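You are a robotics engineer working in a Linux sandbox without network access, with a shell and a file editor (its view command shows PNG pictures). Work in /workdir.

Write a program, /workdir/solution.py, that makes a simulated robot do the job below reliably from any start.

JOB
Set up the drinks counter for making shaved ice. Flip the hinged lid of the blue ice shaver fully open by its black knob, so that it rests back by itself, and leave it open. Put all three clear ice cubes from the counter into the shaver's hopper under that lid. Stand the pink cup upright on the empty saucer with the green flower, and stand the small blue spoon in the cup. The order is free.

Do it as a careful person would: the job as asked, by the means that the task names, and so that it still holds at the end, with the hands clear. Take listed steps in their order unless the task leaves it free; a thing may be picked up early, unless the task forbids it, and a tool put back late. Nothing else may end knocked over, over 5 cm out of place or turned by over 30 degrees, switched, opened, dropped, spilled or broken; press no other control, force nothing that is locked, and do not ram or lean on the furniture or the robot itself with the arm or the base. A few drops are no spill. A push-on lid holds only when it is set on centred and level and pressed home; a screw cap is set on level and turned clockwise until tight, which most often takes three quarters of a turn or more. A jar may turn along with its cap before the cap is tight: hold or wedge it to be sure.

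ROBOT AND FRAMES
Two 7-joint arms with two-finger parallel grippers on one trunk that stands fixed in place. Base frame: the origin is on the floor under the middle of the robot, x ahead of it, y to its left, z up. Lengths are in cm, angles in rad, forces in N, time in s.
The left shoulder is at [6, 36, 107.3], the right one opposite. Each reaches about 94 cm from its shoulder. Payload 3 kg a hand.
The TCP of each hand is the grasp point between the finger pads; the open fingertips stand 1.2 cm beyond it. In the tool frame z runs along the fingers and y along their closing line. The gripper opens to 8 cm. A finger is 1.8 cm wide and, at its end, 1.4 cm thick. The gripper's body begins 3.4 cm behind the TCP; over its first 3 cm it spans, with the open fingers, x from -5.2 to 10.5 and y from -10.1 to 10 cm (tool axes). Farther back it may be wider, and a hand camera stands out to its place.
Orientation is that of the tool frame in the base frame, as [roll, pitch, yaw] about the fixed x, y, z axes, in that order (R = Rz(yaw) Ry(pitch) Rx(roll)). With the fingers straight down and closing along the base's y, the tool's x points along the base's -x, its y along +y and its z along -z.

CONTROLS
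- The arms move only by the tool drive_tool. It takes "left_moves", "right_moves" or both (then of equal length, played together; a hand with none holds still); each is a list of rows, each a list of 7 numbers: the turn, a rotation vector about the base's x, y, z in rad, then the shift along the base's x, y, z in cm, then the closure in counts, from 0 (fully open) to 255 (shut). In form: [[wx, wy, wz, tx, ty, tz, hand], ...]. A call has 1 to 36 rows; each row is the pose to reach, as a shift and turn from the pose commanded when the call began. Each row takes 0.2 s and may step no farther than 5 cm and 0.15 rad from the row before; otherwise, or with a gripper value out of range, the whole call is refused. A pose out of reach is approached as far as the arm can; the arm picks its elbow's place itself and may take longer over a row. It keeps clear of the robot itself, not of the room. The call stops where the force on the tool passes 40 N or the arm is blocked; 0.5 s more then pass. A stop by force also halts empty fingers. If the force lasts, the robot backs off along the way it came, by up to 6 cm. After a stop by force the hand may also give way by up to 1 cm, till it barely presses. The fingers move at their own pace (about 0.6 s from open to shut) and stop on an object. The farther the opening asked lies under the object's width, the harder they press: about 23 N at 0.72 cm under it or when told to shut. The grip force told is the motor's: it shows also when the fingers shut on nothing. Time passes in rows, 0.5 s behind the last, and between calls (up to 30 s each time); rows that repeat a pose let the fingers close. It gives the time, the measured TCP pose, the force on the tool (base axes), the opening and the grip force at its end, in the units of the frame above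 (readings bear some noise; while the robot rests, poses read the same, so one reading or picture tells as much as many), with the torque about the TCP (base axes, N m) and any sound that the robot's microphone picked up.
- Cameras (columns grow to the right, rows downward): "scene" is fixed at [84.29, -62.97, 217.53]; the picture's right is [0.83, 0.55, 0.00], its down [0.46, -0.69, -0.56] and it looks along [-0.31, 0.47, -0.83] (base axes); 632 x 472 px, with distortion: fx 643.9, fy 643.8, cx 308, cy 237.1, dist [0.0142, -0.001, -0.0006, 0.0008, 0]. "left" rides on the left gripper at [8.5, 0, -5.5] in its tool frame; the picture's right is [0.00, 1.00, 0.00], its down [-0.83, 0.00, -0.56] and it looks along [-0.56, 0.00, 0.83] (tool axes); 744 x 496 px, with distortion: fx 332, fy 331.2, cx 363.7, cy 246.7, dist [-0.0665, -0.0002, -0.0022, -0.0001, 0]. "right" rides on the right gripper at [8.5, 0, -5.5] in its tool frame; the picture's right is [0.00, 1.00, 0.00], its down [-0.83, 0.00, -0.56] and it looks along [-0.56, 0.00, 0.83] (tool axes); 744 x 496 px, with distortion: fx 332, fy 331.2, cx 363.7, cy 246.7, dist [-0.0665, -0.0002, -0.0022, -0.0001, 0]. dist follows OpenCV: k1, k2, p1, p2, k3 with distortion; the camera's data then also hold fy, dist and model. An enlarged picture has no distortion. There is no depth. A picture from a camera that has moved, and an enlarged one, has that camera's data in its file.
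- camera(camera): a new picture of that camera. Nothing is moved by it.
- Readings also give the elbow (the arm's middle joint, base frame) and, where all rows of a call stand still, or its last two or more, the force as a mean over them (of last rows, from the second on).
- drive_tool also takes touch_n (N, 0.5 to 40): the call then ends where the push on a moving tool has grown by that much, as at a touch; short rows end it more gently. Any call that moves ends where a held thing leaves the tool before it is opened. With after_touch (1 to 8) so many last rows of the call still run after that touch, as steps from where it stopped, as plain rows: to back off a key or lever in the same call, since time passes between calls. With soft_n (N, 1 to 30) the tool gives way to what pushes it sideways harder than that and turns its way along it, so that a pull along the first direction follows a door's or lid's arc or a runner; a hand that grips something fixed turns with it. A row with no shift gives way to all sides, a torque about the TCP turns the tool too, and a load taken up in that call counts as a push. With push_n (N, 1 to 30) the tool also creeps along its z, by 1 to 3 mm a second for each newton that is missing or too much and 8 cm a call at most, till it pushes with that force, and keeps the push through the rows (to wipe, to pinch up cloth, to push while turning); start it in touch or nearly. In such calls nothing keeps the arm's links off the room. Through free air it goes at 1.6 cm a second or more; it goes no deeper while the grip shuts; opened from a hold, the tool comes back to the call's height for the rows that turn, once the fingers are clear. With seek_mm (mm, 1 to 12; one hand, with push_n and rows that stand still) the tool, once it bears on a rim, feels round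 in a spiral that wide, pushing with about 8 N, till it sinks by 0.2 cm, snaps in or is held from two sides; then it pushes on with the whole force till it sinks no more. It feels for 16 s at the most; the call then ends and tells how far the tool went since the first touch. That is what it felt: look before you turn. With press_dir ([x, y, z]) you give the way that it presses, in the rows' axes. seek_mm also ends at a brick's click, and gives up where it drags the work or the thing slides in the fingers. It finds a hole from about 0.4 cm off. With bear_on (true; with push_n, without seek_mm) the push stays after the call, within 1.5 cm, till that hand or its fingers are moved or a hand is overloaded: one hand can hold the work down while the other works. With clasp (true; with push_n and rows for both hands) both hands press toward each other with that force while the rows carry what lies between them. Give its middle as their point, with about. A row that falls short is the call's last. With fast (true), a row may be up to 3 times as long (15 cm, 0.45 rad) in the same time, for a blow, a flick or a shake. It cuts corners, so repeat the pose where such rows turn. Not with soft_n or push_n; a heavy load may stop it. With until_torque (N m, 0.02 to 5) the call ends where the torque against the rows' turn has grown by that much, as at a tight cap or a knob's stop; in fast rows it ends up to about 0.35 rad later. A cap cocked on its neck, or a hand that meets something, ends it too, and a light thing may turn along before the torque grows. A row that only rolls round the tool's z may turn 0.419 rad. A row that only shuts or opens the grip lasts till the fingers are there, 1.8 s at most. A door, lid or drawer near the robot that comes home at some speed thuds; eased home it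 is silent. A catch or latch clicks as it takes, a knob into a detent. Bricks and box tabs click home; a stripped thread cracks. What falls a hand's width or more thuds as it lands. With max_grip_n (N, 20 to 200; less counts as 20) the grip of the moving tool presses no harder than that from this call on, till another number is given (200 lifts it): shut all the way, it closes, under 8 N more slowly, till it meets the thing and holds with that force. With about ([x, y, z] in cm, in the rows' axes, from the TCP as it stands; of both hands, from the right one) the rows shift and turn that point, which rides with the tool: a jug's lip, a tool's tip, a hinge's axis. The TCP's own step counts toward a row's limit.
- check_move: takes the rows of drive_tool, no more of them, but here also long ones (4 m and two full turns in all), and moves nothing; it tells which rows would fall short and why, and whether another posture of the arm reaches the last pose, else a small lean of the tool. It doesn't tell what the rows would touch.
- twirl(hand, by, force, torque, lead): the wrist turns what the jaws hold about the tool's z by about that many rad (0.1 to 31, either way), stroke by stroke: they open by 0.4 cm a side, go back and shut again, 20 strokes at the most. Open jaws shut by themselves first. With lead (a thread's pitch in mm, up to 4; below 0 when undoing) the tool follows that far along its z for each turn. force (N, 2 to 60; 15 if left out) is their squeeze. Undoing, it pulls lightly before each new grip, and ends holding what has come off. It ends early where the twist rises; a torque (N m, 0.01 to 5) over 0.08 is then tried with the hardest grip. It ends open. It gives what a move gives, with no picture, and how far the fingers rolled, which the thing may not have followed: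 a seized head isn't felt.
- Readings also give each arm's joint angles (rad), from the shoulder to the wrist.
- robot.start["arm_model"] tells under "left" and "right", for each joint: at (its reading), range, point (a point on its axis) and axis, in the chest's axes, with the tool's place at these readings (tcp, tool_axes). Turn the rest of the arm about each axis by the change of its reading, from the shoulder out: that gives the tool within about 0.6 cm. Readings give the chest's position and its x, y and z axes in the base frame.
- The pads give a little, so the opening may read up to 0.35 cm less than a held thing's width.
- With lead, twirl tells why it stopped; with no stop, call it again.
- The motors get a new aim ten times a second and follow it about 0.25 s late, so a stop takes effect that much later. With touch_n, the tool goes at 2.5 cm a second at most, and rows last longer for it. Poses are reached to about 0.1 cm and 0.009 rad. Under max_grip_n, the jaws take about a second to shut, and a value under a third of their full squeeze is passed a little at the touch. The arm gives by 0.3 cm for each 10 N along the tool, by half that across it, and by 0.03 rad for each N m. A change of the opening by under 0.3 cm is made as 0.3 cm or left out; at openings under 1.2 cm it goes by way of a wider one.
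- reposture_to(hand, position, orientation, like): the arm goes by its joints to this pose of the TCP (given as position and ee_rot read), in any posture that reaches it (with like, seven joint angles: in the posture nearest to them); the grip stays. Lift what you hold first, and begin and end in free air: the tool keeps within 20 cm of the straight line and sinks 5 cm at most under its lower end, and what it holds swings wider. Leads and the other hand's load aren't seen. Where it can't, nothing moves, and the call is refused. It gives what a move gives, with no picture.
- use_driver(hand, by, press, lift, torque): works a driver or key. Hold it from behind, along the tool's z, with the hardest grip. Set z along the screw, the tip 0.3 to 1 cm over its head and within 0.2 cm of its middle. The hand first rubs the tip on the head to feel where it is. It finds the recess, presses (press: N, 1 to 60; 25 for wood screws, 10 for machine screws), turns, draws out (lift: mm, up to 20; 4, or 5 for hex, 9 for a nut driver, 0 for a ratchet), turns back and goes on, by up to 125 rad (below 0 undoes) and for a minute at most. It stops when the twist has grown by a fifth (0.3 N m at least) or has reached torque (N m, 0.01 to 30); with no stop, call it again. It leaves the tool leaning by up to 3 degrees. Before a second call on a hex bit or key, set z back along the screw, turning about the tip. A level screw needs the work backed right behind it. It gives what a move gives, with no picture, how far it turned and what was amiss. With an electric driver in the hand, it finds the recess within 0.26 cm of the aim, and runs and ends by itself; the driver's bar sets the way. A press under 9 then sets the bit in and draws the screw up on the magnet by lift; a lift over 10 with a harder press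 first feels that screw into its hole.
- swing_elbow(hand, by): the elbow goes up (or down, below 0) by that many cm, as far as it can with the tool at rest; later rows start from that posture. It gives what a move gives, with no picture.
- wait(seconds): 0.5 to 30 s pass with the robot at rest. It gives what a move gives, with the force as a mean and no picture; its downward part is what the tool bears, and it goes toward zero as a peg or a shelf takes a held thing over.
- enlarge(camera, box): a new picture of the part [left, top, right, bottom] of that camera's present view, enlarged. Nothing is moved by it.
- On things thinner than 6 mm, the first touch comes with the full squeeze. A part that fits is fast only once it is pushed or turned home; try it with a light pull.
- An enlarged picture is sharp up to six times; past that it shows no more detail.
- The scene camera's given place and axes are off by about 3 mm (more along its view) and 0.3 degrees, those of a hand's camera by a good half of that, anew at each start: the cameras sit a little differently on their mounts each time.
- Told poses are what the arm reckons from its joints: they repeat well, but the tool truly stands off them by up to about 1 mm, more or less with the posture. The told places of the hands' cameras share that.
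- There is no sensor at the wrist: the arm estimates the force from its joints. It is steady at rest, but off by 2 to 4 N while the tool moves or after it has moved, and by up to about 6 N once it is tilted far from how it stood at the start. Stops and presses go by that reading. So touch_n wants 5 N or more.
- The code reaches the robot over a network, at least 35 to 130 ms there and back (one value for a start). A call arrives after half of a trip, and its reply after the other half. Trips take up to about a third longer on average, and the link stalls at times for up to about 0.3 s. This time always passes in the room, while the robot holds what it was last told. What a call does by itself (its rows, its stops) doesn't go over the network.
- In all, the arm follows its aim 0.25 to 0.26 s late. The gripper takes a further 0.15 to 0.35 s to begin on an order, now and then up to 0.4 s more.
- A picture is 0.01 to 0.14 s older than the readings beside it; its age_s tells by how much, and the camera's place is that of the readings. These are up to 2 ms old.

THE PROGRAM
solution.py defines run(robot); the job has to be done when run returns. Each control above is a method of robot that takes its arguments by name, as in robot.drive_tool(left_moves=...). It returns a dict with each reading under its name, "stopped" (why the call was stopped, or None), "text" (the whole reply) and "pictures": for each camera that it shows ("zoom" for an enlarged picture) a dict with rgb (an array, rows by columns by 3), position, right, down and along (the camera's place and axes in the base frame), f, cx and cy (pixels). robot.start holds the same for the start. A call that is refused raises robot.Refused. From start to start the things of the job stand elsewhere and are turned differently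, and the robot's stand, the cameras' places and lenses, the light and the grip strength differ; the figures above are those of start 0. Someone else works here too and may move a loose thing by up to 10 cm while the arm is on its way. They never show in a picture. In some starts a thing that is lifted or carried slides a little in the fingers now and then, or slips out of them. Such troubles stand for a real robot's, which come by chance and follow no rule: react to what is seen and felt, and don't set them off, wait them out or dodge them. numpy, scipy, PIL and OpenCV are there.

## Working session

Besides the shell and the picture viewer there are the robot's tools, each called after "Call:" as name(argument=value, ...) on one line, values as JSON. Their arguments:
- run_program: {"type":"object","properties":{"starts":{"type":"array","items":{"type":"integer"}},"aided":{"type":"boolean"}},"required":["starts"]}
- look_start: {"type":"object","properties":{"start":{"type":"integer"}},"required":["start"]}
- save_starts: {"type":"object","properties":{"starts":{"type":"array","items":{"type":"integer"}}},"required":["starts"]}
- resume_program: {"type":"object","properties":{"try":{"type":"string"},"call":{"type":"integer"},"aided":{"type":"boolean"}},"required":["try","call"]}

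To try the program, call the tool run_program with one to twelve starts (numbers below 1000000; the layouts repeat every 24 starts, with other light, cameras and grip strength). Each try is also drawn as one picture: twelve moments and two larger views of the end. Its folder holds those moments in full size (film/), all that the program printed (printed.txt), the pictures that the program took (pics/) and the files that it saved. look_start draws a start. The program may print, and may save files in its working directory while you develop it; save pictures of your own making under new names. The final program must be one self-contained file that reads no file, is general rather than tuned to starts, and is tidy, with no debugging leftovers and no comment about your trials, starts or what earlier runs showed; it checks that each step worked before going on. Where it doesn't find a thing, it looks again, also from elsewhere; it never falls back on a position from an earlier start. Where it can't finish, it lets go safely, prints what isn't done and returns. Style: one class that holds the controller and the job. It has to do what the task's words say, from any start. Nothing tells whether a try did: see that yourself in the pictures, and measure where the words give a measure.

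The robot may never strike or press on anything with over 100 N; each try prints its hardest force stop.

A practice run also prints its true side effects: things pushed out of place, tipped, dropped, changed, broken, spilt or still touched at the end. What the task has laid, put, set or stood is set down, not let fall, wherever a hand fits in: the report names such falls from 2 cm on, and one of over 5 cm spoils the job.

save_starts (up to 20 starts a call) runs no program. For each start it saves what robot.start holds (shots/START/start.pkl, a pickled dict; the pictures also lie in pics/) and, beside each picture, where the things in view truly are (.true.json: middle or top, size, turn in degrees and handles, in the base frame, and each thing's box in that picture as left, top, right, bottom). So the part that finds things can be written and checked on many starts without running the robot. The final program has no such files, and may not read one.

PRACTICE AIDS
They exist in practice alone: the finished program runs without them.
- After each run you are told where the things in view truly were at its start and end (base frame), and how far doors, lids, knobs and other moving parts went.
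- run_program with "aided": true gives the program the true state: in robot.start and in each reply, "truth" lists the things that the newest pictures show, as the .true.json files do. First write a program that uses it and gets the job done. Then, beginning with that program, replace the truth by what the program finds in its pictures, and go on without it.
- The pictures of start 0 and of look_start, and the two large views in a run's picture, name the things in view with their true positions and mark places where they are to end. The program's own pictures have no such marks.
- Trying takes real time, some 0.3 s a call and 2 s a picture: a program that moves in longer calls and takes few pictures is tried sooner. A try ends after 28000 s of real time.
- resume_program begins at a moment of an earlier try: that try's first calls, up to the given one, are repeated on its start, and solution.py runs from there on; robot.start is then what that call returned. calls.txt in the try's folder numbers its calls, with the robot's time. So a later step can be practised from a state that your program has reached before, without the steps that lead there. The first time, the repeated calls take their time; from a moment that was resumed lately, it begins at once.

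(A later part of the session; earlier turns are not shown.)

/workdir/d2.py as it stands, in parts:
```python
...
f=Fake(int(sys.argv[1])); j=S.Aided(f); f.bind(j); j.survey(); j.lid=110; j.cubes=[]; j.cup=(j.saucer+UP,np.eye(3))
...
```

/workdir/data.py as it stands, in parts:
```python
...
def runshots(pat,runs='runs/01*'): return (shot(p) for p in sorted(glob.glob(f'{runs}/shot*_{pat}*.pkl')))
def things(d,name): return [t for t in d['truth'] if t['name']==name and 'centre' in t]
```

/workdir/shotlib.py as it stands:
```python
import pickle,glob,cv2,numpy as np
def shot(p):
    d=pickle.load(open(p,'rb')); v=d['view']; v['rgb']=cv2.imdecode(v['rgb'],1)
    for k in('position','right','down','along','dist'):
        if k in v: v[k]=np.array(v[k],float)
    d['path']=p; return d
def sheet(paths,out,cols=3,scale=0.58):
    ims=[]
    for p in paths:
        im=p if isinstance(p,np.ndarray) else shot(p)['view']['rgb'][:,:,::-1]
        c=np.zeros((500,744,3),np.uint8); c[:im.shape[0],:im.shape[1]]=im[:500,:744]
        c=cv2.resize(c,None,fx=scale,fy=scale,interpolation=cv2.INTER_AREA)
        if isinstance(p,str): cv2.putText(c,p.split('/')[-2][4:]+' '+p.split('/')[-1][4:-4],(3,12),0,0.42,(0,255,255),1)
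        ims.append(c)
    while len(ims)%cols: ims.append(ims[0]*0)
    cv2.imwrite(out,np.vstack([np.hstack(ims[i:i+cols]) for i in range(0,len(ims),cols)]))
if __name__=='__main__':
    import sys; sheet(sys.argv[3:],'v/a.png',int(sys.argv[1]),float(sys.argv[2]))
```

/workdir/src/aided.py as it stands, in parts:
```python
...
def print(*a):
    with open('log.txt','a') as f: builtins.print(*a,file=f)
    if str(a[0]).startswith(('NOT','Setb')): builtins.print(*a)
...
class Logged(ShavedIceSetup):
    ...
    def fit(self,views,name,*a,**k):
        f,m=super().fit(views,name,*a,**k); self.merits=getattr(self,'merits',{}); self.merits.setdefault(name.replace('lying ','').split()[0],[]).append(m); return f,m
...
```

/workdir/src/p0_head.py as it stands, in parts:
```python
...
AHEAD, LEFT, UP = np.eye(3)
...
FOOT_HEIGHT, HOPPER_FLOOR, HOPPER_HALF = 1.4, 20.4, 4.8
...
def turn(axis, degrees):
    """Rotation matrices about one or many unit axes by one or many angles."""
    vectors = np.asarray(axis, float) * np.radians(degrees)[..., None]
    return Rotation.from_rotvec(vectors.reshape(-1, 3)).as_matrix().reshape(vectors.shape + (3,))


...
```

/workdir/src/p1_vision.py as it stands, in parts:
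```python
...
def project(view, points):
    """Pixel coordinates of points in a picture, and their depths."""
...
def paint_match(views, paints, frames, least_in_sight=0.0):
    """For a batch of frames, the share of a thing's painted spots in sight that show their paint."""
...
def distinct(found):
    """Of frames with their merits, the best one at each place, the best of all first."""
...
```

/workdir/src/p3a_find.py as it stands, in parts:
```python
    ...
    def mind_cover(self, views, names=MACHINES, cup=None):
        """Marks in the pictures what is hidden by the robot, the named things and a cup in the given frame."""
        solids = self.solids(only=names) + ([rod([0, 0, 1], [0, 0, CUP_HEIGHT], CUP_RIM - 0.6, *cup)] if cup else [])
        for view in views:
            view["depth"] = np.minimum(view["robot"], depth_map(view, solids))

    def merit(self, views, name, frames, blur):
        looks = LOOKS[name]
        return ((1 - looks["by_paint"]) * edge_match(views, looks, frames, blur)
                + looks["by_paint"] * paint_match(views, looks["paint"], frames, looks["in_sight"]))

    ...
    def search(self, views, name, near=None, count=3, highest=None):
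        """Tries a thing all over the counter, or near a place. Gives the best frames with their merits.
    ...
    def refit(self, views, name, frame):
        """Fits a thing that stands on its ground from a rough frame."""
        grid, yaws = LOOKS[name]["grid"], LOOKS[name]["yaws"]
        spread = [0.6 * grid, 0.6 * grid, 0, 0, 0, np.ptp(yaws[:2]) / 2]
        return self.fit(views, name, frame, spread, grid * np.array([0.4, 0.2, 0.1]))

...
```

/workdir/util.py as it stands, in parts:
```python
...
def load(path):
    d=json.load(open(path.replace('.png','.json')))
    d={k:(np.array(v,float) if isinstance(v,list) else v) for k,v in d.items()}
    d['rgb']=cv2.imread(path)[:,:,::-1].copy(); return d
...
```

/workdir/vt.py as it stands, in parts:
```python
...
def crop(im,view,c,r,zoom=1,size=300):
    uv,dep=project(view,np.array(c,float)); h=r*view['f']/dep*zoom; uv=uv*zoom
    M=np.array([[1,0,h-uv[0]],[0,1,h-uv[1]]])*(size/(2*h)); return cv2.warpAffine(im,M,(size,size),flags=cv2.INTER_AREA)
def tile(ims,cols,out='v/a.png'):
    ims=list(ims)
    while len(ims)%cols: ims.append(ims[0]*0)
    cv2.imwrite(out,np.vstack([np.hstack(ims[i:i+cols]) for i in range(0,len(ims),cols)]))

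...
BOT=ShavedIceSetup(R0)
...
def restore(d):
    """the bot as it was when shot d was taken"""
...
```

```bash
cd /workdir && cp sol_v24.py solution.py && cut -c1-330 runs/028_start164/log.txt; echo; grep -E "release|let go|STEP" runs/028_start165/log.txt; ls runs/028_start164 | tr '\n' ' '
```

```text
  first_survey t=0 cpu=3.3 | shaver e[0.1,-0.1,0.0] m[0.52,0.52] | grater e[-0.1,-0.2,0.0] m[0.32,0.11]
STEP survey 0.0
  comb 7.9 [('[49.0,-0.6,91.3]', 0.77), ('[45.4,-33.5,91.3]', 0.68), ('[49.0,-0.6,91.3]', 0.65), ('[39.2,-7.9,91.3]', 0.64), ('[45.4,-33.5,91.3]', 0.62), ('[39.2,-7.9,91.3]', 0.61), ('[49.0,-0.6,91.3]', 0.56), ('[42.2,27.2,92.3]', 0.56)]
  survey t=19 cpu=16.6 | shaver e[0.2,-0.0,0.0] m[0.49,0.49] | grater e[-0.1,-0.2,0.0] m[0.29,0.29] | cup e[0.1,-0.2,0.0] m[0.72,0.72] | saucer e[0.0,-0.1,0.0] m[0.74,0.74] | spoon e[0.1,-0.0,0.0] m[0.74,0.54] | cubes [0.1,0.3,0.0] [0.2,-0.0,0.0] [6.5,-25.6,0.0] m[0.77,0.69,0.69,0.68,0.65,0.64,0.62] front 26.5 end -23.0
STEP open_lid 19.2
  inspect_shaver t=42 cpu=0.4 | shaver e[0.1,0.1,0.0] m[0.48] lid 0.5/-0.0
  swing to 113
  follow_shaver t=46 cpu=0.3 | shaver e[0.1,0.0,0.0] m[0.47]
   settle 55.4 right touch [66.3,-13.0,123.8] [65.7,-12.9,124.6] [-0.7,1.8,0.9] 2.14 []
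  inspect_shaver t=60 cpu=0.4 | shaver e[0.1,0.0,0.0] m[0.53] lid 110.0/109.9
STEP load_ice 60.5
  release left 2.0
  release right 1.75
  look_again t=68 cpu=0.3 | cubes [-0.0,-0.0,0.0] [0.2,-0.0,0.0] [6.5,-25.6,0.0] m[0.72,0.64,0.62,0.46,0.42,0.36,0.32]
   width cube 2.75 76.6
  release right 1.75
  follow_shaver t=82 cpu=0.3 | shaver e[0.1,-0.1,0.0] m[0.42]
   let go cube [56.7,-13.7,113.8] 3.8 85.7
STEP load_ice 90.2
  release left 1.75
  release right 1.75
  look_again t=96 cpu=0.3 | cubes [0.0,0.0,0.0] [6.5,-25.6,0.0] m[0.82,0.7,0.62,0.55,0.37,0.32,0.25]
   width cube 2.75 105.1
  release right 1.75
  follow_shaver t=109 cpu=0.3 | shaver e[0.0,-0.2,0.0] m[0.46]
   let go cube [53.6,-13.3,113.7] 4.1 114.3
STEP load_ice 119.0
  release left 2.0
  release right 1.75
Setback: no clear motion was found.
STEP survey 119.0
  comb 7.7 [('[45.4,-33.5,91.3]', 0.61), ('[45.4,-33.5,91.3]', 0.57), ('[42.2,27.4,92.3]', 0.56), ('[44.2,22.4,92.3]', 0.55)]
  survey t=136 cpu=16.1 | shaver e[0.1,0.0,0.0] m[0.48,0.48] | grater e[-0.1,-0.2,0.0] m[0.29,0.29] | cup e[0.1,-0.2,0.0] m[0.75,0.75] | saucer e[0.0,-0.1,0.0] m[0.74,0.74] | spoon e[0.1,-0.0,0.0] m[0.76,0.52] | cubes [6.5,-25.6,0.0] m[0.61,0.57,0.56,0.55,0.55,0.54,0.51] front 26.5 end -23.0
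STEP load_ice 136.5
  release left 1.0
  release right 2.0
Setback: no clear motion was found.
STEP survey 136.5
  survey t=170 cpu=8.9 | shaver e[0.3,-0.1,0.0] m[0.51,0.51] | grater e[-0.1,-0.2,0.0] m[0.28,0.28] | cup e[0.0,-0.2,0.0] m[0.73,0.73] | saucer e[0.0,-0.1,0.0] m[0.75,0.75] | spoon e[0.1,-0.1,0.0] m[0.74,0.53] | cubes [0.0,-0.1,0.0] m[0.57,0.51,0.48,0.46,0.45,0.43] front 26.5 end -22.5
STEP set_cup 170.4
  look_again t=188 cpu=0.2 | cup e[0.0,0.0,0.0] m[0.74,0.73]
   width cup 0.52 197.7
  look_at_cup_and_saucer t=203 cpu=0.8 | cup e[-0.1,0.1,0.1] m[0.8,0.79] | saucer e[0.0,-0.0,0.0] m[0.66,0.66]
   settle 208.7 right touch [42.6,20.8,95.3] [42.7,20.8,96.1] [0.0,2.5,-0.1] 0.52 []
   let go cup [43.6,25.0,91.2] 3.0 208.7
  inspect_cup t=217 cpu=0.6 | cup e[-0.1,0.1,0.0] m[0.83,0.83] | saucer e[-0.1,0.0,0.0] m[0.72,0.72]
STEP stand_spoon 217.2
  look_again t=230 cpu=0.3 | spoon e[0.0,-0.1,0.0] m[0.74,0.74]
   settle 238.1 left touch [30.3,-16.5,91.0] [30.2,-16.5,91.5] [-0.5,0.6,2.6] 2.77 []
   width spoon 1.04 241.4
   settle 242.2 left stopped (left hand): the held thing left the tool; the commanded pose is now the measured  [35.3,18.4,110.4] [30.3,-16.5,95.4] [0.3,1.9,0.4] 0.0 []
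   width spoon 0.0 242.2
Setback: the spoon slipped out of the fingers.
STEP survey 243.3
  survey t=262 cpu=8.3 | shaver e[0.3,-0.2,0.0] m[0.48,0.48] | grater e[-0.1,-0.2,0.0] m[0.31,0.31] | cup e[-0.0,0.0,0.0] m[0.75,0.75] | saucer e[0.0,-0.0,0.0] m[0.77,0.77] | spoon e[0.1,-0.0,0.0] m[0.72,0.51] | cubes [0.1,-0.1,0.0] m[0.58,0.52,0.48,0.46,0.4,0.39] front 26.5 end -22.5
STEP stand_spoon 261.7
  look_again t=279 cpu=0.3 | spoon e[0.0,-0.1,0.0] m[0.74,0.74]
   settle 286.7 left touch [29.6,-16.9,91.0] [29.6,-16.9,91.6] [-1.1,0.4,1.2] 2.79 []
   width spoon 0.88 290.0
  look_at_spoon_and_cup t=295 cpu=0.6 | cup e[0.1,0.5,0.0] m[0.7,0.7] | spoon e[0.4,0.0,0.2] m[0.42,0.42]
   let go spoon [40.8,24.9,96.6] 2.6 299.9
  inspect_cup t=311 cpu=0.6 | cup e[-0.1,0.1,0.0] m[0.74,0.74] | saucer e[-0.1,0.0,0.0] m[0.71,0.71] | spoon e[-0.1,0.1,0.2] m[0.51]
STEP load_ice 310.7
  release left 1.75
  release right 1.5
  look_again t=321 cpu=0.3 | cubes [0.1,-0.0,0.0] m[0.79,0.68,0.46,0.45,0.42,0.4,0.29]
   width cube 2.75 329.5
  release left 1.75
  follow_shaver t=336 cpu=0.3 | shaver e[0.1,-0.1,0.0] m[0.47]
   settle 340.8 left touch [52.1,-13.1,114.2] [52.1,-13.0,115.0] [0.0,0.5,1.6] 2.75 []
   let go cube [52.1,-13.1,114.5] 4.55 340.8
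STEP final_look 345.4
  inspect_shaver t=351 cpu=0.5 | shaver e[0.1,-0.0,0.0] m[0.54] lid 110.0/110.0
  survey t=366 cpu=7.1 | shaver e[0.3,-0.2,0.0] m[0.47,0.47] | grater e[-0.1,-0.2,0.0] m[0.29,0.29] | cup e[0.0,-0.1,0.0] m[0.67,0.67] | saucer e[-0.0,-0.1,0.0] m[0.74,0.74] | cubes m[0.5,0.47,0.46,0.4,0.39,0.39] front 26.5 end -22.5
  inspect_cup t=381 cpu=0.5 | cup e[-0.1,0.0,0.0] m[0.73,0.73] | saucer e[-0.1,-0.0,0.0] m[0.71,0.71] | spoon e[-0.1,0.1,0.1] m[0.51]
STEP clear_hands 381.2
Done: the lid is fully open.
Done: all ice cubes are in the hopper.
Done: the cup stands on the saucer.
Done: the spoon stands in the cup.

STEP survey 0.0
STEP open_lid 21.7
STEP load_ice 71.8
  release left 4.0
  release right 2.0
  release right 1.75
   let go cube [80.0,-13.5,114.1] 4.12 98.9
STEP load_ice 103.6
  release left 4.0
  release right 1.75
  release right 1.75
   let go cube [77.1,-13.3,114.0] 4.12 129.5
STEP load_ice 134.4
  release left 3.5
  release right 1.75
  release right 1.75
   let go cube [80.1,-13.7,114.5] 4.57 159.2
STEP set_cup 164.4
   let go cup [55.7,19.7,91.1] 3.0 192.2
STEP stand_spoon 200.8
   let go spoon [54.8,22.4,97.0] 2.6 227.1
STEP final_look 232.8
STEP clear_hands 270.0
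calls.txt film film.png log.txt pics printed.txt shot001_scan_right.pkl shot002_scan_right.pkl shot003_scan_left.pkl shot004_scan_left.pkl shot005_survey_scene.pkl shot006_comb_for_cubes_left.pkl shot007_comb_for_cubes_right.pkl shot008_comb_for_cubes_left.pkl shot009_comb_for_cubes_right.pkl shot010_comb_for_cubes_left.pkl shot011_comb_for_cubes_right.pkl shot012_comb_for_cubes_left.pkl shot013_comb_for_cubes_right.pkl shot014_comb_for_cubes_left.pkl shot015_comb_for_cubes_right.pkl shot016_comb_for_cubes_left.pkl shot017_comb_for_cubes_right.pkl shot018_comb_for_cubes_left.pkl shot019_comb_for_cubes_right.pkl shot020_comb_for_cubes_left.pkl shot021_comb_for_cubes_right.pkl shot022_comb_for_cubes_left.pkl shot023_comb_for_cubes_right.pkl shot024_comb_for_cubes_left.pkl shot025_comb_for_cubes_right.pkl shot026_comb_for_cubes_left.pkl shot027_comb_for_cubes_right.pkl shot028_comb_for_cubes_left.pkl shot029_comb_for_cubes_right.pkl shot030_comb_for_cubes_left.pkl shot031_comb_for_cubes_right.pkl shot032_comb_for_cubes_left.pkl shot033_comb_for_cubes_right.pkl shot034_comb_for_cubes_left.pkl shot035_comb_for_cubes_right.pkl shot036_comb_for_cubes_left.pkl shot037_comb_for_cubes_right.pkl shot038_inspect_shaver_right.pkl shot039_inspect_shaver_left.pkl shot040_follow_shaver_right.pkl shot041_follow_shaver_left.pkl shot042_inspect_shaver_right.pkl shot043_inspect_shaver_left.pkl shot044_look_again_right.pkl shot045_follow_shaver_right.pkl shot046_follow_shaver_left.pkl shot047_look_again_right.pkl shot048_follow_shaver_right.pkl shot049_follow_shaver_left.pkl shot050_scan_right.pkl shot051_scan_right.pkl shot052_scan_left.pkl shot053_scan_left.pkl shot054_survey_scene.pkl shot055_comb_for_cubes_left.pkl shot056_comb_for_cubes_right.pkl shot057_comb_for_cubes_left.pkl shot058_comb_for_cubes_right.pkl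 shot059_comb_for_cubes_left.pkl shot060_comb_for_cubes_right.pkl shot061_comb_for_cubes_left.pkl shot062_comb_for_cubes_right.pkl shot063_comb_for_cubes_left.pkl shot064_comb_for_cubes_right.pkl shot065_comb_for_cubes_left.pkl shot066_comb_for_cubes_right.pkl shot067_comb_for_cubes_left.pkl shot068_comb_for_cubes_right.pkl shot069_comb_for_cubes_left.pkl shot070_comb_for_cubes_right.pkl shot071_comb_for_cubes_left.pkl shot072_comb_for_cubes_right.pkl shot073_comb_for_cubes_left.pkl shot074_comb_for_cubes_right.pkl shot075_comb_for_cubes_left.pkl shot076_comb_for_cubes_right.pkl shot077_comb_for_cubes_left.pkl shot078_comb_for_cubes_right.pkl shot079_comb_for_cubes_right.pkl shot080_comb_for_cubes_right.pkl shot081_comb_for_cubes_right.pkl shot082_comb_for_cubes_right.pkl shot083_scan_right.pkl shot084_scan_right.pkl shot085_scan_left.pkl shot086_scan_left.pkl shot087_survey_scene.pkl shot088_look_again_right.pkl shot089_look_at_cup_and_saucer_right.pkl shot090_look_at_cup_and_saucer_left.pkl shot091_inspect_cup_right.pkl shot092_look_again_left.pkl shot093_scan_right.pkl shot094_scan_right.pkl shot095_scan_left.pkl shot096_scan_left.pkl shot097_survey_scene.pkl shot098_look_again_left.pkl shot099_look_at_spoon_and_cup_left.pkl shot100_look_at_spoon_and_cup_right.pkl shot101_inspect_cup_right.pkl shot102_look_again_left.pkl shot103_follow_shaver_left.pkl shot104_follow_shaver_right.pkl shot105_inspect_shaver_right.pkl shot106_inspect_shaver_left.pkl shot107_scan_right.pkl shot108_scan_right.pkl shot109_scan_left.pkl shot110_scan_left.pkl shot111_survey_scene.pkl shot112_inspect_cup_right.pkl solution.py 
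```

```bash
cd /workdir && cat src/p1_vision.py src/p1b_looks.py
```

```text
# -------------------------------------------------------------------- pictures

def project(view, points):
    """Pixel coordinates of points in a picture, and their depths."""
    axes = np.array([view["right"], view["down"], view["along"]])
    x, y, depth = np.moveaxis((points - view["position"]) @ axes.T, -1, 0)
    x, y = x / np.maximum(depth, 0.1), y / np.maximum(depth, 0.1)
    if "dist" in view:
        k1, k2, p1, p2, k3 = view["dist"]
        r2 = np.minimum(x * x + y * y, 3.0)
        scale = 1 + r2 * (k1 + r2 * (k2 + r2 * k3)) + 2 * (p1 * y + p2 * x)
        x, y = x * scale + p2 * r2, y * scale + p1 * r2
    return np.stack([view["f"] * x + view["cx"], view.get("fy", view["f"]) * y + view["cy"]], -1), depth


def look_up(image, pixels):
    """The image's values at pixel coordinates (n, 2); zero outside of it."""
    padded = np.zeros((len(pixels) // 1024 + 1, 1024, 2), np.float32)
    padded.reshape(-1, 2)[:len(pixels)] = np.clip(pixels, -9, 9999)
    return cv2.remap(image, padded, None, cv2.INTER_LINEAR).reshape(-1, *image.shape[2:])[:len(pixels)]


def paint_map(view, name, scale):
    """How well each pixel shows a paint, from 0 to 1. Ice shows as a little bluer than what lies round it."""
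    key = name, round(np.log2(scale)) if name == "ice" else 0
    if key not in view:
        rgb = cv2.GaussianBlur(view["rgb"].astype(np.float32), (0, 0), 0.7) + 6
        if name == "ice":
            blue = cv2.GaussianBlur(np.log(rgb[..., 2] / rgb[..., 0]), (0, 0), 0.15 * 2 ** key[1])
            coarse = cv2.resize(blue, None, fx=2.0 ** -key[1], fy=2.0 ** -key[1], interpolation=cv2.INTER_AREA)
            around = cv2.resize(ndimage.median_filter(coarse, 9), blue.shape[::-1])
            view[key] = np.clip((blue - around) * np.sign(0.4 - around) / 0.04, 0, 1) * (np.abs(blue) < 0.5)
        else:
            middle, spread, palest = PAINTS[name]
            hue, saturation, _ = cv2.split(cv2.cvtColor(rgb, cv2.COLOR_RGB2HSV))
            off = np.abs((hue - middle + 180) % 360 - 180)
            view[key] = np.clip(2.5 - 1.5 * off / spread, 0, 1) * np.clip((saturation - palest) / 0.15, 0, 1)
    return view[key]


def edge_map(view, blur, faint):
    """Edges as vectors at twice their angle, of length 1 on a clear edge.

    faint gives the steps in brightness and in colour, both as logarithms, that are only just an edge.
    """
    key = round(2 * np.log2(max(blur, 1.0))), faint
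    if key not in view:
        blur = 2 ** (key[0] / 2)
        red, green, blue = cv2.split(np.log(cv2.GaussianBlur(view["rgb"].astype(np.float32), (0, 0), blur) + 12))
        field = 0
        for layer in (green / faint[0], (red - green) / faint[1], (blue - green) / faint[1]):
            down, right = np.gradient(2.5 * blur * layer)
            field = field + np.dstack([down * down - right * right, -2 * right * down])
        strongest = ndimage.maximum_filter(np.hypot(field[..., 0], field[..., 1]), 2 * round(1.2 * blur) + 1)
        view[key] = (field / (strongest[..., None] + 1)).astype(np.float32)
    return view[key]


def blue_slope(view, blur):
    """The way in which the picture grows bluer, of length 1 on a step that is only just clear."""
    key = "blue", round(2 * np.log2(max(blur, 1.0)))
    if key not in view:
        blur = 2 ** (key[1] / 2)
        red, _, blue = cv2.split(np.log(cv2.GaussianBlur(view["rgb"].astype(np.float32), (0, 0), blur) + 12))
        slope = np.dstack(np.gradient(2.5 * blur * (blue - red))[::-1])
        view[key] = (slope / 0.02 * (np.linalg.norm(slope, axis=2, keepdims=True) < 0.3)).astype(np.float32)
    return view[key]


def pieces(start, end, normals, step):
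    """Cuts an edge into pieces: the middle and span of each, and the normals of the two faces that meet in it."""
    count = int(np.ceil(np.linalg.norm(end - start) / step))
    return [[start + (i + 0.5) / count * (end - start), (end - start) / count, *normals] for i in range(count)]


def outline(*bodies, step=0.7):
    """Pieces of the edges of convex bodies, which are given by their corners."""
    edges = []
    for corners in bodies:
        hull = ConvexHull(corners)
        for face, corner in np.argwhere(hull.neighbors > np.arange(len(hull.neighbors))[:, None]):
            normals = hull.equations[[face, hull.neighbors[face, corner]], :3]
            if normals[0] @ normals[1] < 0.9999:
                start, end = corners[np.delete(hull.simplices[face], corner)]
                edges += pieces(start, end, normals[::1 if np.cross(*normals) @ (end - start) > 0 else -1], step)
    return np.array(edges)


def drawn(*lines, step=0.7):
    """Pieces of lines that show from all sides; a line is given by its corners."""
    return np.array([piece for line in lines for start, end in zip(line, line[1:])
                     for piece in pieces(start, end, (UP, -UP), step)])


def ring(radius, height):
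    return circle(radius, height, 36)[np.arange(-1, 36)]


def square(middle, half):
    return middle + np.sqrt(2) * half * heading(np.arange(45, 406, 90))


def block(low, high, bevel=0.0):
    """Corners of a block with bevelled edges."""
    middle, half = np.add(high, low) / 2, np.subtract(high, low) / 2
    signs = combinations(*[(-1, 1)] * 3).T
    return np.concatenate([middle + signs * (half - bevel * (1 - axis)) for axis in np.eye(3)[:3 if bevel else 1]])


def roller(start, end, radius):
    """Corners of a cylinder."""
    start, end = np.array(start, float), np.array(end, float)
    around = circle(radius, 0, 16) @ axes_along(end - start, ASKEW).T
    return np.r_[start + around, end + around]


def depth_map(view, solids):
    """For each pixel, how far the sight is free before it meets the box round one of the solids."""
    height, width = view["rgb"].shape[:2]
    x, y = np.meshgrid(np.arange(2, width, 5) - view["cx"], np.arange(2, height, 5) - view["cy"])
    bend = view.get("dist", [0.0])[0] * (x * x + y * y) / view["f"] ** 2
    sideways = (x[..., None] * view["right"] + y[..., None] * view["down"]) / view["f"]
    rays = view["along"] + sideways * (1 - bend + 3 * bend ** 2)[..., None]
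    depth = np.full(x.shape, 999.0)
    for centre, axes, half, _ in solids:
        eye, pace = (view["position"] - centre) @ axes, 1 / (rays @ axes + 1e-9)
        enter = np.maximum.reduce(np.moveaxis(-eye * pace - half * np.abs(pace), -1, 0))
        leave = np.minimum.reduce(np.moveaxis(-eye * pace + half * np.abs(pace), -1, 0))
        depth = np.where((0 < enter) & (enter < leave), np.minimum(depth, enter), depth)
    return cv2.resize(depth.astype(np.float32), (width, height), interpolation=cv2.INTER_NEAREST)


def pixels_per_cm(view, positions):
    return view["f"] / np.linalg.norm(np.reshape(positions, (-1, 3)).mean(0) - view["position"])


def unhidden(view, pixels, depth):
    return look_up(view["depth"], pixels.reshape(-1, 2)).reshape(depth.shape) > np.where(depth > 2, depth - 1.2, np.inf)


def edge_match(views, looks, frames, blur):
    """For a batch of frames, how well the outline that a thing would have lies on edges in the pictures.

    Parts that are out of sight do not count, unless all pictures together show less than one outline.
    """
    positions, axes = frames
    middles, spans, first, second = np.moveaxis(looks["edges"], 1, 0)
    matched, in_sight, whole = np.zeros(len(positions)), np.zeros(len(positions)), np.inf
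    for view in views:
        scale = pixels_per_cm(view, positions)
        eye = apply(np.swapaxes(axes, 1, 2), view["position"] - positions)
        facing = [eye @ normals.T > np.sum(middles * normals, 1) for normals in (first, second)]
        frame, piece = np.nonzero(facing[0] != facing[1])
        (start, depth), (end, _) = (project(view, placed(middles + side * spans, positions, axes)[frame, piece])
                                    for side in (-0.5, 0.5))
        length, pixels = np.linalg.norm(end - start, axis=1) + 1e-6, (start + end) / 2
        right, down = (end - start).T / length * np.where(facing[0][frame, piece], 1, -1)
        field = look_up(edge_map(view, blur * scale, looks["faint"]), pixels).T
        match = field[0] * (right * right - down * down) + field[1] * 2 * right * down
        if "ice" in looks["paint"]:
            rise = look_up(blue_slope(view, max(blur, 0.15) * scale), pixels).T
            match = (match + np.tanh(rise[0] * down - rise[1] * right)) / 2
        weight = length * unhidden(view, pixels, depth) / np.sqrt(scale)
        matched += np.bincount(frame, match * weight, len(positions))
        in_sight += np.bincount(frame, weight, len(positions))
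        whole = min(whole, np.sqrt(scale) * np.linalg.norm(spans, axis=1)[piece].sum() / len(positions))
    return matched / np.maximum(in_sight, looks["in_sight"] * whole)


def paint_match(views, paints, frames, least_in_sight=0.0):
    """For a batch of frames, the share of a thing's painted spots in sight that show their paint."""
    count = sum(len(spots) for spots in paints.values())
    matched, in_sight, whole = 0.0, 0.0, []
    for view, (name, spots) in itertools.product(views, paints.items()):
        scale = pixels_per_cm(view, frames[0])
        pixels, depth = project(view, placed(spots, *frames))
        weight = np.sqrt(scale) * unhidden(view, pixels, depth)
        matched += np.sum(weight * look_up(paint_map(view, name, scale), pixels.reshape(-1, 2)).reshape(depth.shape), 1)
        in_sight += weight.sum(1)
        whole.append(np.sqrt(scale) * count)
    return matched / np.maximum(in_sight, max(1 + count, least_in_sight * min(whole, default=0)))


def distinct(found):
    """Of frames with their merits, the best one at each place, the best of all first."""
    kept = []
    for frame, merit in sorted(found, key=lambda pair: -pair[1]):
        if all(np.linalg.norm(frame[0] - other[0]) > 2.3 for other, _ in kept):
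            kept.append((frame, merit))
    return kept


# Paints: hue, its spread, and the least saturation.
PAINTS = {"pink": (340, 14, 0.3), "teal": (208, 12, 0.15), "navy": (224, 13, 0.14), "green": (125, 45, 0.15),
          "orange": (12, 16, 0.15), "wood": (33, 8, 0.28)}
# Edges (y, z) of a fully open finger on the side that faces the hand's camera.
FINGER_LINES = [[(4.05, 0.96), (5.43, 0.97), (5.43, -0.48)], [(4.94, 0.95), (4.95, -0.53), (3.95, -0.52)],
                [(5.58, -0.56), (6.64, -2.15), (6.64, -2.8)],
                [(5.86, -2.14), (4.8, -0.56), (3.89, -1.54), (4.49, -2.73)]]
# How things look, each in its own frame.
#   edges, faint, in_sight: the outline, the faintest edges that count, the share that has to be in sight.
#   paint, by_paint: spots that show a paint, and the weight of the paint beside the edges.
#   sure: the merit from which the thing counts as seen.
#   height, grid, yaws: for a search, the frame's height over the ground, the grid's step, the turns to try.
#   pivots, play: angles by which the thing may swing between the fingers, and the doubt round each such pose.
LOOKS = {
    "fingers": {
        "edges": drawn(*[np.array([[0.9, side * y, z] for y, z in line]) for line in FINGER_LINES for side in (-1, 1)],
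                       step=0.3),
        "faint": (0.15, 0.3), "in_sight": 0.5, "paint": {}, "by_paint": 0.0, "sure": 0.35},
    "cube": {
        "edges": outline(block(-CUBE_HALF, CUBE_HALF, 0.25), step=0.85),
        "paint": {"ice": np.r_[[np.zeros(3)], circle(1.0, 0, 8)]},
        "faint": (0.04, 0.03), "in_sight": 0.75, "by_paint": 0.0, "sure": 0.55,
        "height": CUBE_HALF[2], "grid": 0.4, "yaws": np.arange(0, 90, 15)},
    "cup": {
        "edges": outline(np.r_[circle(4.97, 6.5), circle(CUP_FOOT, 0)], step=1.2),
        "paint": {"pink": np.r_[[3 * UP], circle(4.2, 5.8, 12), circle(2.9, 1.0, 8)]},
        "faint": (1.0, 0.2), "in_sight": 0.5, "by_paint": 0.5, "sure": 0.58,
        "height": 0.0, "grid": 1.0, "yaws": [0],
        "pivots": np.arange(-32, 33, 8), "play": [0.4, 0.1, 0.5, 1.5, 3, 1.5]},
    "saucer": {
        "edges": drawn(ring(7.9, 2.05), ring(8.4, 1.9), ring(4.5, 1.05), step=1.5),
        "paint": {"green": circle(2.6, 1.0, 18), "orange": circle(8.1, 1.95, 36)},
        "faint": (0.3, 0.1), "in_sight": 0.5, "by_paint": 0.5, "sure": 0.4,
        "height": 0.0, "grid": 0.6, "yaws": [0]},
    "spoon": {
        "edges": outline(np.array([[x, side * y, z] for x, y in ((-7, 0.5), (3, 0.22))
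                                   for side in (-1, 1) for z in (-0.2, 0)]),
                         np.r_[circle(1, 0.15, 16), circle(0.5, -0.2, 16)] * [2, 1.4, 1] + 5.1 * AHEAD),
        "paint": {"navy": np.r_[circle(0.8, 0, 6) + 5 * AHEAD, np.linspace(-6.5 * AHEAD, 6.5 * AHEAD, 14)]},
        "faint": (1.0, 0.2), "in_sight": 0.5, "by_paint": 0.5, "sure": 0.48,
        "height": 0.2, "grid": 0.6, "yaws": np.arange(0, 360, 5),
        "pivots": np.arange(0, 55, 6), "play": [0.3, 0.08, 0.12, 1, 2.5, 1]},
    "shaver": {
        "edges": outline(block([-10, -9, 0], [10, 9, 1.3], 0.35), block([-6, -6, 16], [6, 6, 20], 0.4),
                         block([-5.5, -5.5, 20], [5.5, 5.5, 26], 0.3), roller([0, -8.4, 26.5], [0, -16, 26.5], 1.2),
                         step=1.0),
        "paint": {"teal": np.r_[[18 * UP], block([-8, -7, 1], [8, 7, 1.4]), block([-5, -5, 17], [5, 5, 19])],
                  "wood": np.linspace([0, -9, 26.5], [0, -15.5, 26.5], 6)},
        "faint": (0.15, 0.1), "in_sight": 0.5, "by_paint": 0.3, "sure": 0.25,
        "height": 0.0, "grid": 1.2, "yaws": np.arange(-40, 41, 8)},
    "lid": {
        "edges": outline(block([-5.3, -5.45, 26.2], [5.5, 5.45, 26.6]), roller(KNOB - 0.4 * UP, KNOB + 0.3 * UP, 1.05)),
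        "paint": {"teal": block([-4.4, -4.4, 26.2], [4.4, 4.4, 26.5])},
        "faint": (0.15, 0.1), "in_sight": 0.5, "by_paint": 0.2, "sure": 0.3},
    "grater": {
        "edges": np.r_[outline(roller([0, 0, 0], [0, 0, 1], 7), roller([-11.2, 0, 15.5], [-9.8, 0, 15.5], 4.0),
                               roller([-9.8, 0, 15.5], [3, 0, 15.5], 4.2), roller([5.5, 0, 23], [11.8, 0, 23], 1.2),
                               block([-7.35, -3.45, 19], [-0.55, 3.45, 25.5]), step=1.0),
                       drawn(square([-3.95, 0, 25.5], 2.95), square([-3.95, 0, 25.5], 3.35), step=1.0)],
        "paint": {"wood": np.linspace([8.5, 0, 23], [11, 0, 23], 3)},
        "faint": (0.08, 0.05), "in_sight": 0.5, "by_paint": 0.0, "sure": 0.18,
        "height": 0.0, "grid": 1.0, "yaws": np.arange(-40, 41, 8)},
}
LOOKS["cube up close"] = dict(LOOKS["cube"], paint={})
LOOKS["lying spoon"] = dict(LOOKS["spoon"], in_sight=0.7)
CLEARLY_A_CUBE = 0.63
MACHINES = ("shaver", "legs", "hopper", "lid", "grater")
```

```bash
cd /workdir && rm -f v/a.png && cat > t56.py <<'EOF'
from vt import *
run='runs/028_start164'
ims=[]
for d in runshots('*',run):
    n=int(d['path'].rsplit('/shot',1)[1][:3])
    if n>37 and not (83<=n<=87) and n!=102: continue
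    v=restore(d)
    for c in ([29.0,-6.7,91.3],[45.4,-33.5,91.3]):
        uv,dep=project(v,np.array(c))
        h,w=v['rgb'].shape[:2]
        if 0<uv[0]<w and 0<uv[1]<h:
            im=crop(v['rgb'][:,:,::-1].copy(),v,c,5,size=200)
            BOT.mind_cover([v])
            m=BOT.refit([v],'cube',(np.array(c),turn(UP,168.)))[1]
            cv2.putText(im,'%d %s %.2f'%(n,d['camera'],m),(2,14),0,0.5,(0,0,255),1); ims.append((c[0],im))
ims.sort(key=lambda p:p[0])
tile([i for _,i in ims],7)
EOF
python3 t56.py
```

```text
(no output)
```

View /workdir/v/a.png

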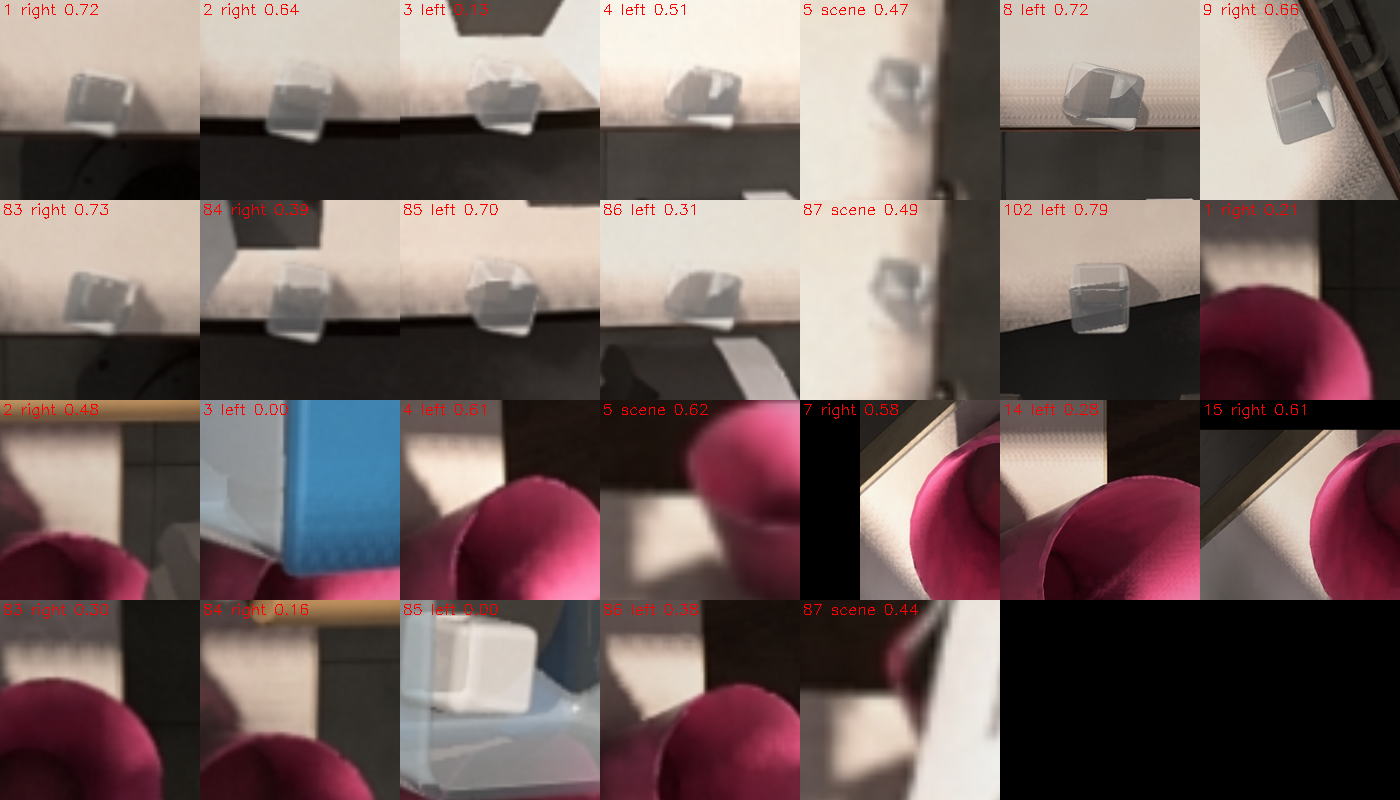

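```bash
cd /workdir && cat > t57.py <<'EOF'
from vt import *
run='runs/028_start164'
D={int(d['path'].rsplit('/shot',1)[1][:3]):d for d in runshots('*',run)}
c=np.array([29.0,-6.7,91.3]); b=BOT
for ns,near in (([1,2,3,4],None),([8,9],np.array([33.5,-3,90.])),([50,51,52,53],None),([57,58],np.array([33.5,-3,90.])),([83,84,85,86],None)):
    V=[restore(D[n]) for n in ns]
    st=D[44]['state']
    for k in ('front','end','shaver','grater','saucer','cup','spoon'): setattr(b,k,st[k])
    b.mind_cover(V,cup=b.cup)
    anchor=np.zeros((1,3))
    x,y=np.meshgrid(np.arange(-0.6,0.61,0.4),np.arange(-0.6,0.61,0.4)); P=c+np.c_[x.ravel(),y.ravel(),0*x.ravel()]
    print(ns,'shown',paint_match(V,{'ice':anchor},(P,np.eye(3))).round(2).max(),[paint_match([v],{'ice':anchor},(P,np.eye(3))).round(2).max() for v in V])
    print('   refit',b.refit(V,'cube',(c,turn(UP,168.)))[1], 'coarse',b.merit(V,'cube',(c[None],turn(UP,np.array([168.]))),0.2))
    print('   search',[(f[0][:2].round(1).tolist(),round(m,2)) for f,m in b.search(V,'cube',near,6,0.0)])
    print('   search foot',[(f[0][:2].round(1).tolist(),round(m,2)) for f,m in b.search(V,'cube',near,6,FOOT_HEIGHT)])
print(b.front,b.end)
EOF
python3 t57.py
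```

```text
[1, 2, 3, 4] shown 1.0 [np.float64(1.0), np.float64(1.0), np.float64(0.0), np.float64(1.0)]
   refit 0.5636333155173996 coarse [0.55]
   search [([39.1, -7.9], np.float64(0.69)), ([29.0, -6.7], np.float64(0.56)), ([43.7, 53.0], np.float64(0.5)), ([34.1, 47.6], np.float64(0.5)), ([48.0, 49.6], np.float64(0.44)), ([41.3, 48.0], np.float64(0.43))]
   search foot [([39.1, -7.9], np.float64(0.69)), ([63.2, -5.5], np.float64(0.57)), ([29.0, -6.8], np.float64(0.56)), ([43.5, 53.0], np.float64(0.52)), ([34.1, 47.6], np.float64(0.5)), ([49.6, 26.2], np.float64(0.47))]
[8, 9] shown 1.0 [np.float64(1.0), np.float64(1.0)]
   refit 0.5272896237220547 coarse [0.42]
   search [([39.2, -7.9], np.float64(0.64)), ([29.3, -6.8], np.float64(0.53)), ([43.0, 7.2], np.float64(0.41)), ([43.3, 3.5], np.float64(0.36)), ([35.9, 1.2], np.float64(0.32)), ([31.6, -18.9], np.float64(0.31))]
   search foot [([39.2, -7.9], np.float64(0.64)), ([29.3, -6.8], np.float64(0.53)), ([45.5, -7.1], np.float64(0.42)), ([43.7, 7.2], np.float64(0.38)), ([43.3, 3.5], np.float64(0.36)), ([31.6, -18.9], np.float64(0.31))]
[50, 51, 52, 53] shown 1.0 [np.float64(1.0), np.float64(0.0), np.float64(1.0), np.float64(1.0)]
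   refit 0.5081640775132047 coarse [0.45]
   search [([29.1, -6.8], np.float64(0.51)), ([45.5, -32.5], np.float64(0.48)), ([35.8, 48.0], np.float64(0.47)), ([43.7, 52.8], np.float64(0.45)), ([37.7, 54.2], np.float64(0.42)), ([44.1, 42.7], np.float64(0.41))]
   search foot [([62.4, -10.7], np.float64(0.53)), ([29.1, -6.8], np.float64(0.51)), ([49.7, 26.2], np.float64(0.49)), ([45.5, -32.5], np.float64(0.48)), ([35.8, 48.0], np.float64(0.47)), ([45.6, 22.7], np.float64(0.46))]
[57, 58] shown 1.0 [np.float64(1.0), np.float64(1.0)]
   refit 0.5054411779955365 coarse [0.47]
   search [([29.2, -6.7], np.float64(0.5)), ([43.1, 6.8], np.float64(0.41)), ([43.1, 3.4], np.float64(0.37)), ([38.8, 8.3], np.float64(0.31)), ([31.5, -19.0], np.float64(0.31)), ([35.9, 1.0], np.float64(0.29))]
   search foot [([29.2, -6.7], np.float64(0.51)), ([43.1, 6.8], np.float64(0.41)), ([43.1, 3.4], np.float64(0.37)), ([31.5, -19.0], np.float64(0.31)), ([36.0, 1.1], np.float64(0.29)), ([38.6, 8.2], np.float64(0.27))]
[83, 84, 85, 86] shown 1.0 [np.float64(1.0), np.float64(0.0), np.float64(1.0), np.float64(1.0)]
   refit 0.5772719442371467 coarse [0.55]
   search [([29.0, -6.8], np.float64(0.58)), ([43.6, 52.9], np.float64(0.51)), ([53.6, 30.6], np.float64(0.48)), ([34.0, 47.6], np.float64(0.46)), ([48.0, 49.4], np.float64(0.45)), ([41.1, 48.3], np.float64(0.44))]
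   search foot [([29.1, -6.8], np.float64(0.58)), ([62.7, -4.7], np.float64(0.53)), ([43.6, 52.9], np.float64(0.51)), ([53.6, 30.6], np.float64(0.48)), ([49.2, 28.2], np.float64(0.46)), ([34.0, 47.6], np.float64(0.46))]
26.5 -36.03971873365318
```

```bash
cd /workdir && cat data.py; for p in $(ls runs | cut -c1-3 | sort -u); do echo -n "$p:$(ls -d runs/${p}_* | wc -l)runs,$(ls runs/${p}_*/*scan*.pkl 2>/dev/null | wc -l)scan,$(ls runs/${p}_*/*comb*.pkl 2>/dev/null | wc -l)comb "; done; df -h /workdir | tail -1
```

```text
import glob,json,pickle,numpy as np,cv2
from shotlib import shot
def startshots(n):
    st=pickle.load(open(f'shots/{n}/start.pkl','rb')); out=[]
    for c,v in st['pictures'].items():
        t=json.load(open(f'shots/{n}/pics/000_{c}.true.json'))
        v={k:(np.array(x,float) if isinstance(x,(list,tuple)) else x) for k,x in v.items()}
        out.append(dict(view=v,truth=t if isinstance(t,list) else t['things'],camera=c,tag='start',path=f'shots/{n}/{c}'))
    return out
def runshots(pat,runs='runs/01*'): return (shot(p) for p in sorted(glob.glob(f'{runs}/shot*_{pat}*.pkl')))
def things(d,name): return [t for t in d['truth'] if t['name']==name and 'centre' in t]
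003:1runs,0scan,0comb 004:1runs,0scan,0comb 005:1runs,0scan,0comb 006:1runs,0scan,0comb 007:3runs,0scan,0comb 008:1runs,0scan,0comb 009:1runs,0scan,0comb 010:12runs,0scan,0comb 011:12runs,272scan,0comb 012:12runs,116scan,0comb 013:12runs,124scan,0comb 014:1runs,0scan,0comb 015:4runs,16scan,144comb 017:12runs,124scan,0comb 018:12runs,0scan,0comb 019:1runs,12scan,0comb 020:12runs,140scan,0comb 021:12runs,96scan,0comb 022:12runs,0scan,0comb 023:12runs,0scan,0comb 024:4runs,32scan,0comb 025:1runs,0scan,0comb 026:1runs,0scan,0comb 027:12runs,0scan,0comb 028:2runs,28scan,60comb /dev/vda        252G  7.3G   74G   9% /
```

```bash
cd /workdir && cat > t58.py <<'EOF'
# joint merit against per-view merits of cube candidates in all logged surveys
from vt import *
import sys
part=int(sys.argv[1]); b=BOT; out=[]
runs=sorted(r for p in ('011','012','013','015','017','019','020','021','024','028') for r in glob.glob(f'runs/{p}_*'))
def singles(V,f,s):
    return sorted((b.fit([v],'cube',f,[s,s,s,0,0,2],(0.08,0.04))[1] for v in V),reverse=True)
for run in runs[part::2]:
    P=sorted(glob.glob(run+'/shot*.pkl')); i=0
    while i<len(P):
        if '_scan_' in P[i] and i+4<len(P) and all('_scan_' in p for p in P[i:i+4]):
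            D=[shot(p) for p in P[i:i+4]]; j=i+4
            while j<len(P) and ('_survey_' in P[j]): j+=1
            i+=4
            if j>=len(P): continue
            N=shot(P[j])
            if 'state' not in N or 'mount' not in D[0]: continue
            try: V=[restore(d) for d in D]
            except Exception as e: print(run,'skip',e); break
            for k in ('front','end','shaver','grater','saucer','cup','spoon','lid'): setattr(b,k,N['state'].get(k))
            if b.front is None or b.end is None: continue
            T=[np.array(t['centre']) for d in D for t in things(d,'ice cube')]; T=[t for t in T if t[2]<95]
            U=[]
            for t in T:
                if all(np.linalg.norm(t-u)>1.5 for u in U): U.append(t)
            b.mind_cover(V,cup=b.cup); hit=set()
            for f,m in distinct(b.search(V,'cube',None,6,0.0)+b.search(V,'cube',None,6,FOOT_HEIGHT)):
                k=[n for n,u in enumerate(U) if np.linalg.norm(u-f[0])<1.2]; hit|=set(k)
                out.append(dict(run=run,i=i,true=bool(k),at=f[0],m=m,s=singles(V,f,0.12),kind='scan'))
            for n,u in enumerate(U):
                if n not in hit: print(run,i,'not proposed',u,flush=True)
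        else: i+=1
pickle.dump(out,open(f'o58_{part}.pkl','wb')); print(len(out))
EOF
(timeout 560 python3 t58.py 0 > o0.txt 2>&1 &) ; timeout 560 python3 t58.py 1 > o1.txt 2>&1; sleep 5; cat o0.txt o1.txt
```

```text
(no output)
```

```bash
cd /workdir && pkill -f t58.py; sed -i 's/^for run in runs\[part::2\]:/for run in runs[part::2]:\n    print(run,len(out),flush=True); pickle.dump(out,open(f"o58_{part}.pkl","wb"))/' t58.py && export OMP_NUM_THREADS=1 OPENBLAS_NUM_THREADS=1 && (python3 t58.py 0 > o0.txt 2>&1 & python3 t58.py 1 > o1.txt 2>&1; wait); tail -3 o0.txt o1.txt
```

```text
tail: option used in invalid context -- 3
```

```bash
cd /workdir; grep -v "^runs/[0-9_a-z]* [0-9]*$" o0.txt o1.txt | tail -n 30; cat > t59.py <<'EOF'
import pickle,numpy as np
np.set_printoptions(precision=2,suppress=True,linewidth=200)
O=pickle.load(open('o58_0.pkl','rb'))+pickle.load(open('o58_1.pkl','rb'))
tr=np.array([o['true'] for o in O]); m=np.array([o['m'] for o in O]); s=np.array([o['s'] for o in O])
flat=np.array([o['at'][2]<91.5 for o in O])
print(len(O),tr.sum())
for name,x in dict(joint=m,top1=s[:,0],top2=s[:,:2].mean(1),second=s[:,1],top3=s[:,:3].mean(1),mix2=(m+s[:,:2].mean(1))/2,mix3=(m+s[:,:3].mean(1))/2).items():
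    print(name,'true low',np.sort(x[tr])[:12],'\n   false high',np.sort(x[~tr&flat])[::-1][:14],'\n   raised',np.sort(x[~tr&~flat])[::-1][:8])
for o in sorted([o for o in O if o['true']],key=lambda o:o['m'])[:14]: print(o['run'],o['i'],o['at'],round(o['m'],2),np.array(o['s']))
EOF
python3 t59.py
```

```text
o0.txt:936
o1.txt:runs/028_start164 4 not proposed [48.9 -0.9 91.3]
o1.txt:1075
2011 274
joint true low [0.48 0.49 0.51 0.56 0.56 0.56 0.58 0.59 0.59 0.6  0.6  0.61] 
   false high [0.68 0.67 0.66 0.65 0.63 0.61 0.61 0.61 0.6  0.6  0.59 0.59 0.58 0.57] 
   raised [0.78 0.77 0.74 0.73 0.71 0.71 0.7  0.69]
top1 true low [0.54 0.63 0.63 0.67 0.67 0.69 0.7  0.72 0.72 0.72 0.72 0.73] 
   false high [0.74 0.73 0.73 0.72 0.71 0.71 0.7  0.7  0.7  0.69 0.69 0.69 0.69 0.69] 
   raised [0.78 0.78 0.77 0.76 0.76 0.75 0.75 0.75]
top2 true low [0.46 0.46 0.46 0.46 0.47 0.51 0.54 0.54 0.55 0.57 0.58 0.58] 
   false high [0.68 0.66 0.65 0.65 0.65 0.65 0.65 0.64 0.64 0.64 0.63 0.63 0.63 0.63] 
   raised [0.73 0.71 0.7  0.69 0.69 0.67 0.67 0.66]
second true low [0.   0.   0.   0.   0.   0.17 0.18 0.18 0.26 0.26 0.47 0.51] 
   false high [0.68 0.65 0.64 0.63 0.63 0.63 0.63 0.63 0.63 0.62 0.62 0.62 0.62 0.61] 
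   raised [0.7  0.69 0.69 0.68 0.65 0.65 0.64 0.64]
top3 true low [0.31 0.31 0.31 0.31 0.31 0.36 0.36 0.37 0.39 0.4  0.49 0.52] 
   false high [0.63 0.62 0.62 0.61 0.61 0.61 0.61 0.61 0.61 0.61 0.61 0.61 0.6  0.6 ] 
   raised [0.64 0.62 0.62 0.61 0.61 0.6  0.6  0.6 ]
mix2 true low [0.51 0.53 0.53 0.58 0.61 0.62 0.63 0.64 0.65 0.65 0.67 0.67] 
   false high [0.6  0.6  0.59 0.58 0.57 0.57 0.57 0.57 0.56 0.56 0.56 0.56 0.56 0.56] 
   raised [0.7  0.7  0.68 0.67 0.67 0.67 0.64 0.63]
mix3 true low [0.5  0.51 0.52 0.57 0.58 0.58 0.58 0.59 0.6  0.61 0.61 0.62] 
   false high [0.55 0.55 0.55 0.55 0.55 0.55 0.55 0.55 0.55 0.54 0.54 0.54 0.53 0.53] 
   raised [0.59 0.59 0.57 0.56 0.56 0.56 0.56 0.56]
runs/013_start83 4 [45.92 -1.88 91.3 ] 0.48 [0.63 0.51 0.47 0.38]
runs/015_start83 4 [45.93 -1.89 91.3 ] 0.49 [0.63 0.52 0.48 0.35]
runs/028_start164 53 [29.12 -6.76 91.3 ] 0.51 [0.54 0.47 0.46 0.  ]
runs/013_start83 23 [45.86 -1.84 91.3 ] 0.56 [0.67 0.55 0.53 0.1 ]
runs/017_start90 4 [58.25 10.81 91.3 ] 0.56 [0.76 0.69 0.67 0.66]
runs/028_start164 4 [29.01 -6.75 91.3 ] 0.56 [0.72 0.63 0.51 0.13]
runs/028_start164 86 [29.05 -6.77 91.3 ] 0.58 [0.73 0.7  0.32 0.31]
runs/028_start164 96 [29.14 -6.78 91.3 ] 0.59 [0.72 0.54 0.48 0.42]
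runs/015_start83 4 [ 50.26 -10.47  91.3 ] 0.59 [0.8  0.71 0.55 0.49]
runs/013_start83 4 [ 50.26 -10.48  91.3 ] 0.6 [0.8  0.72 0.57 0.45]
runs/024_start154 4 [57.94  8.41 91.3 ] 0.6 [0.75 0.74 0.67 0.55]
runs/012_start71 4 [31.02  7.34 91.3 ] 0.61 [0.67 0.64 0.57 0.  ]
runs/013_start79 4 [64.36  7.04 91.3 ] 0.62 [0.69 0.66 0.49 0.  ]
runs/012_start69 4 [70.49 -0.21 91.3 ] 0.62 [0.81 0.78 0.77 0.26]
```

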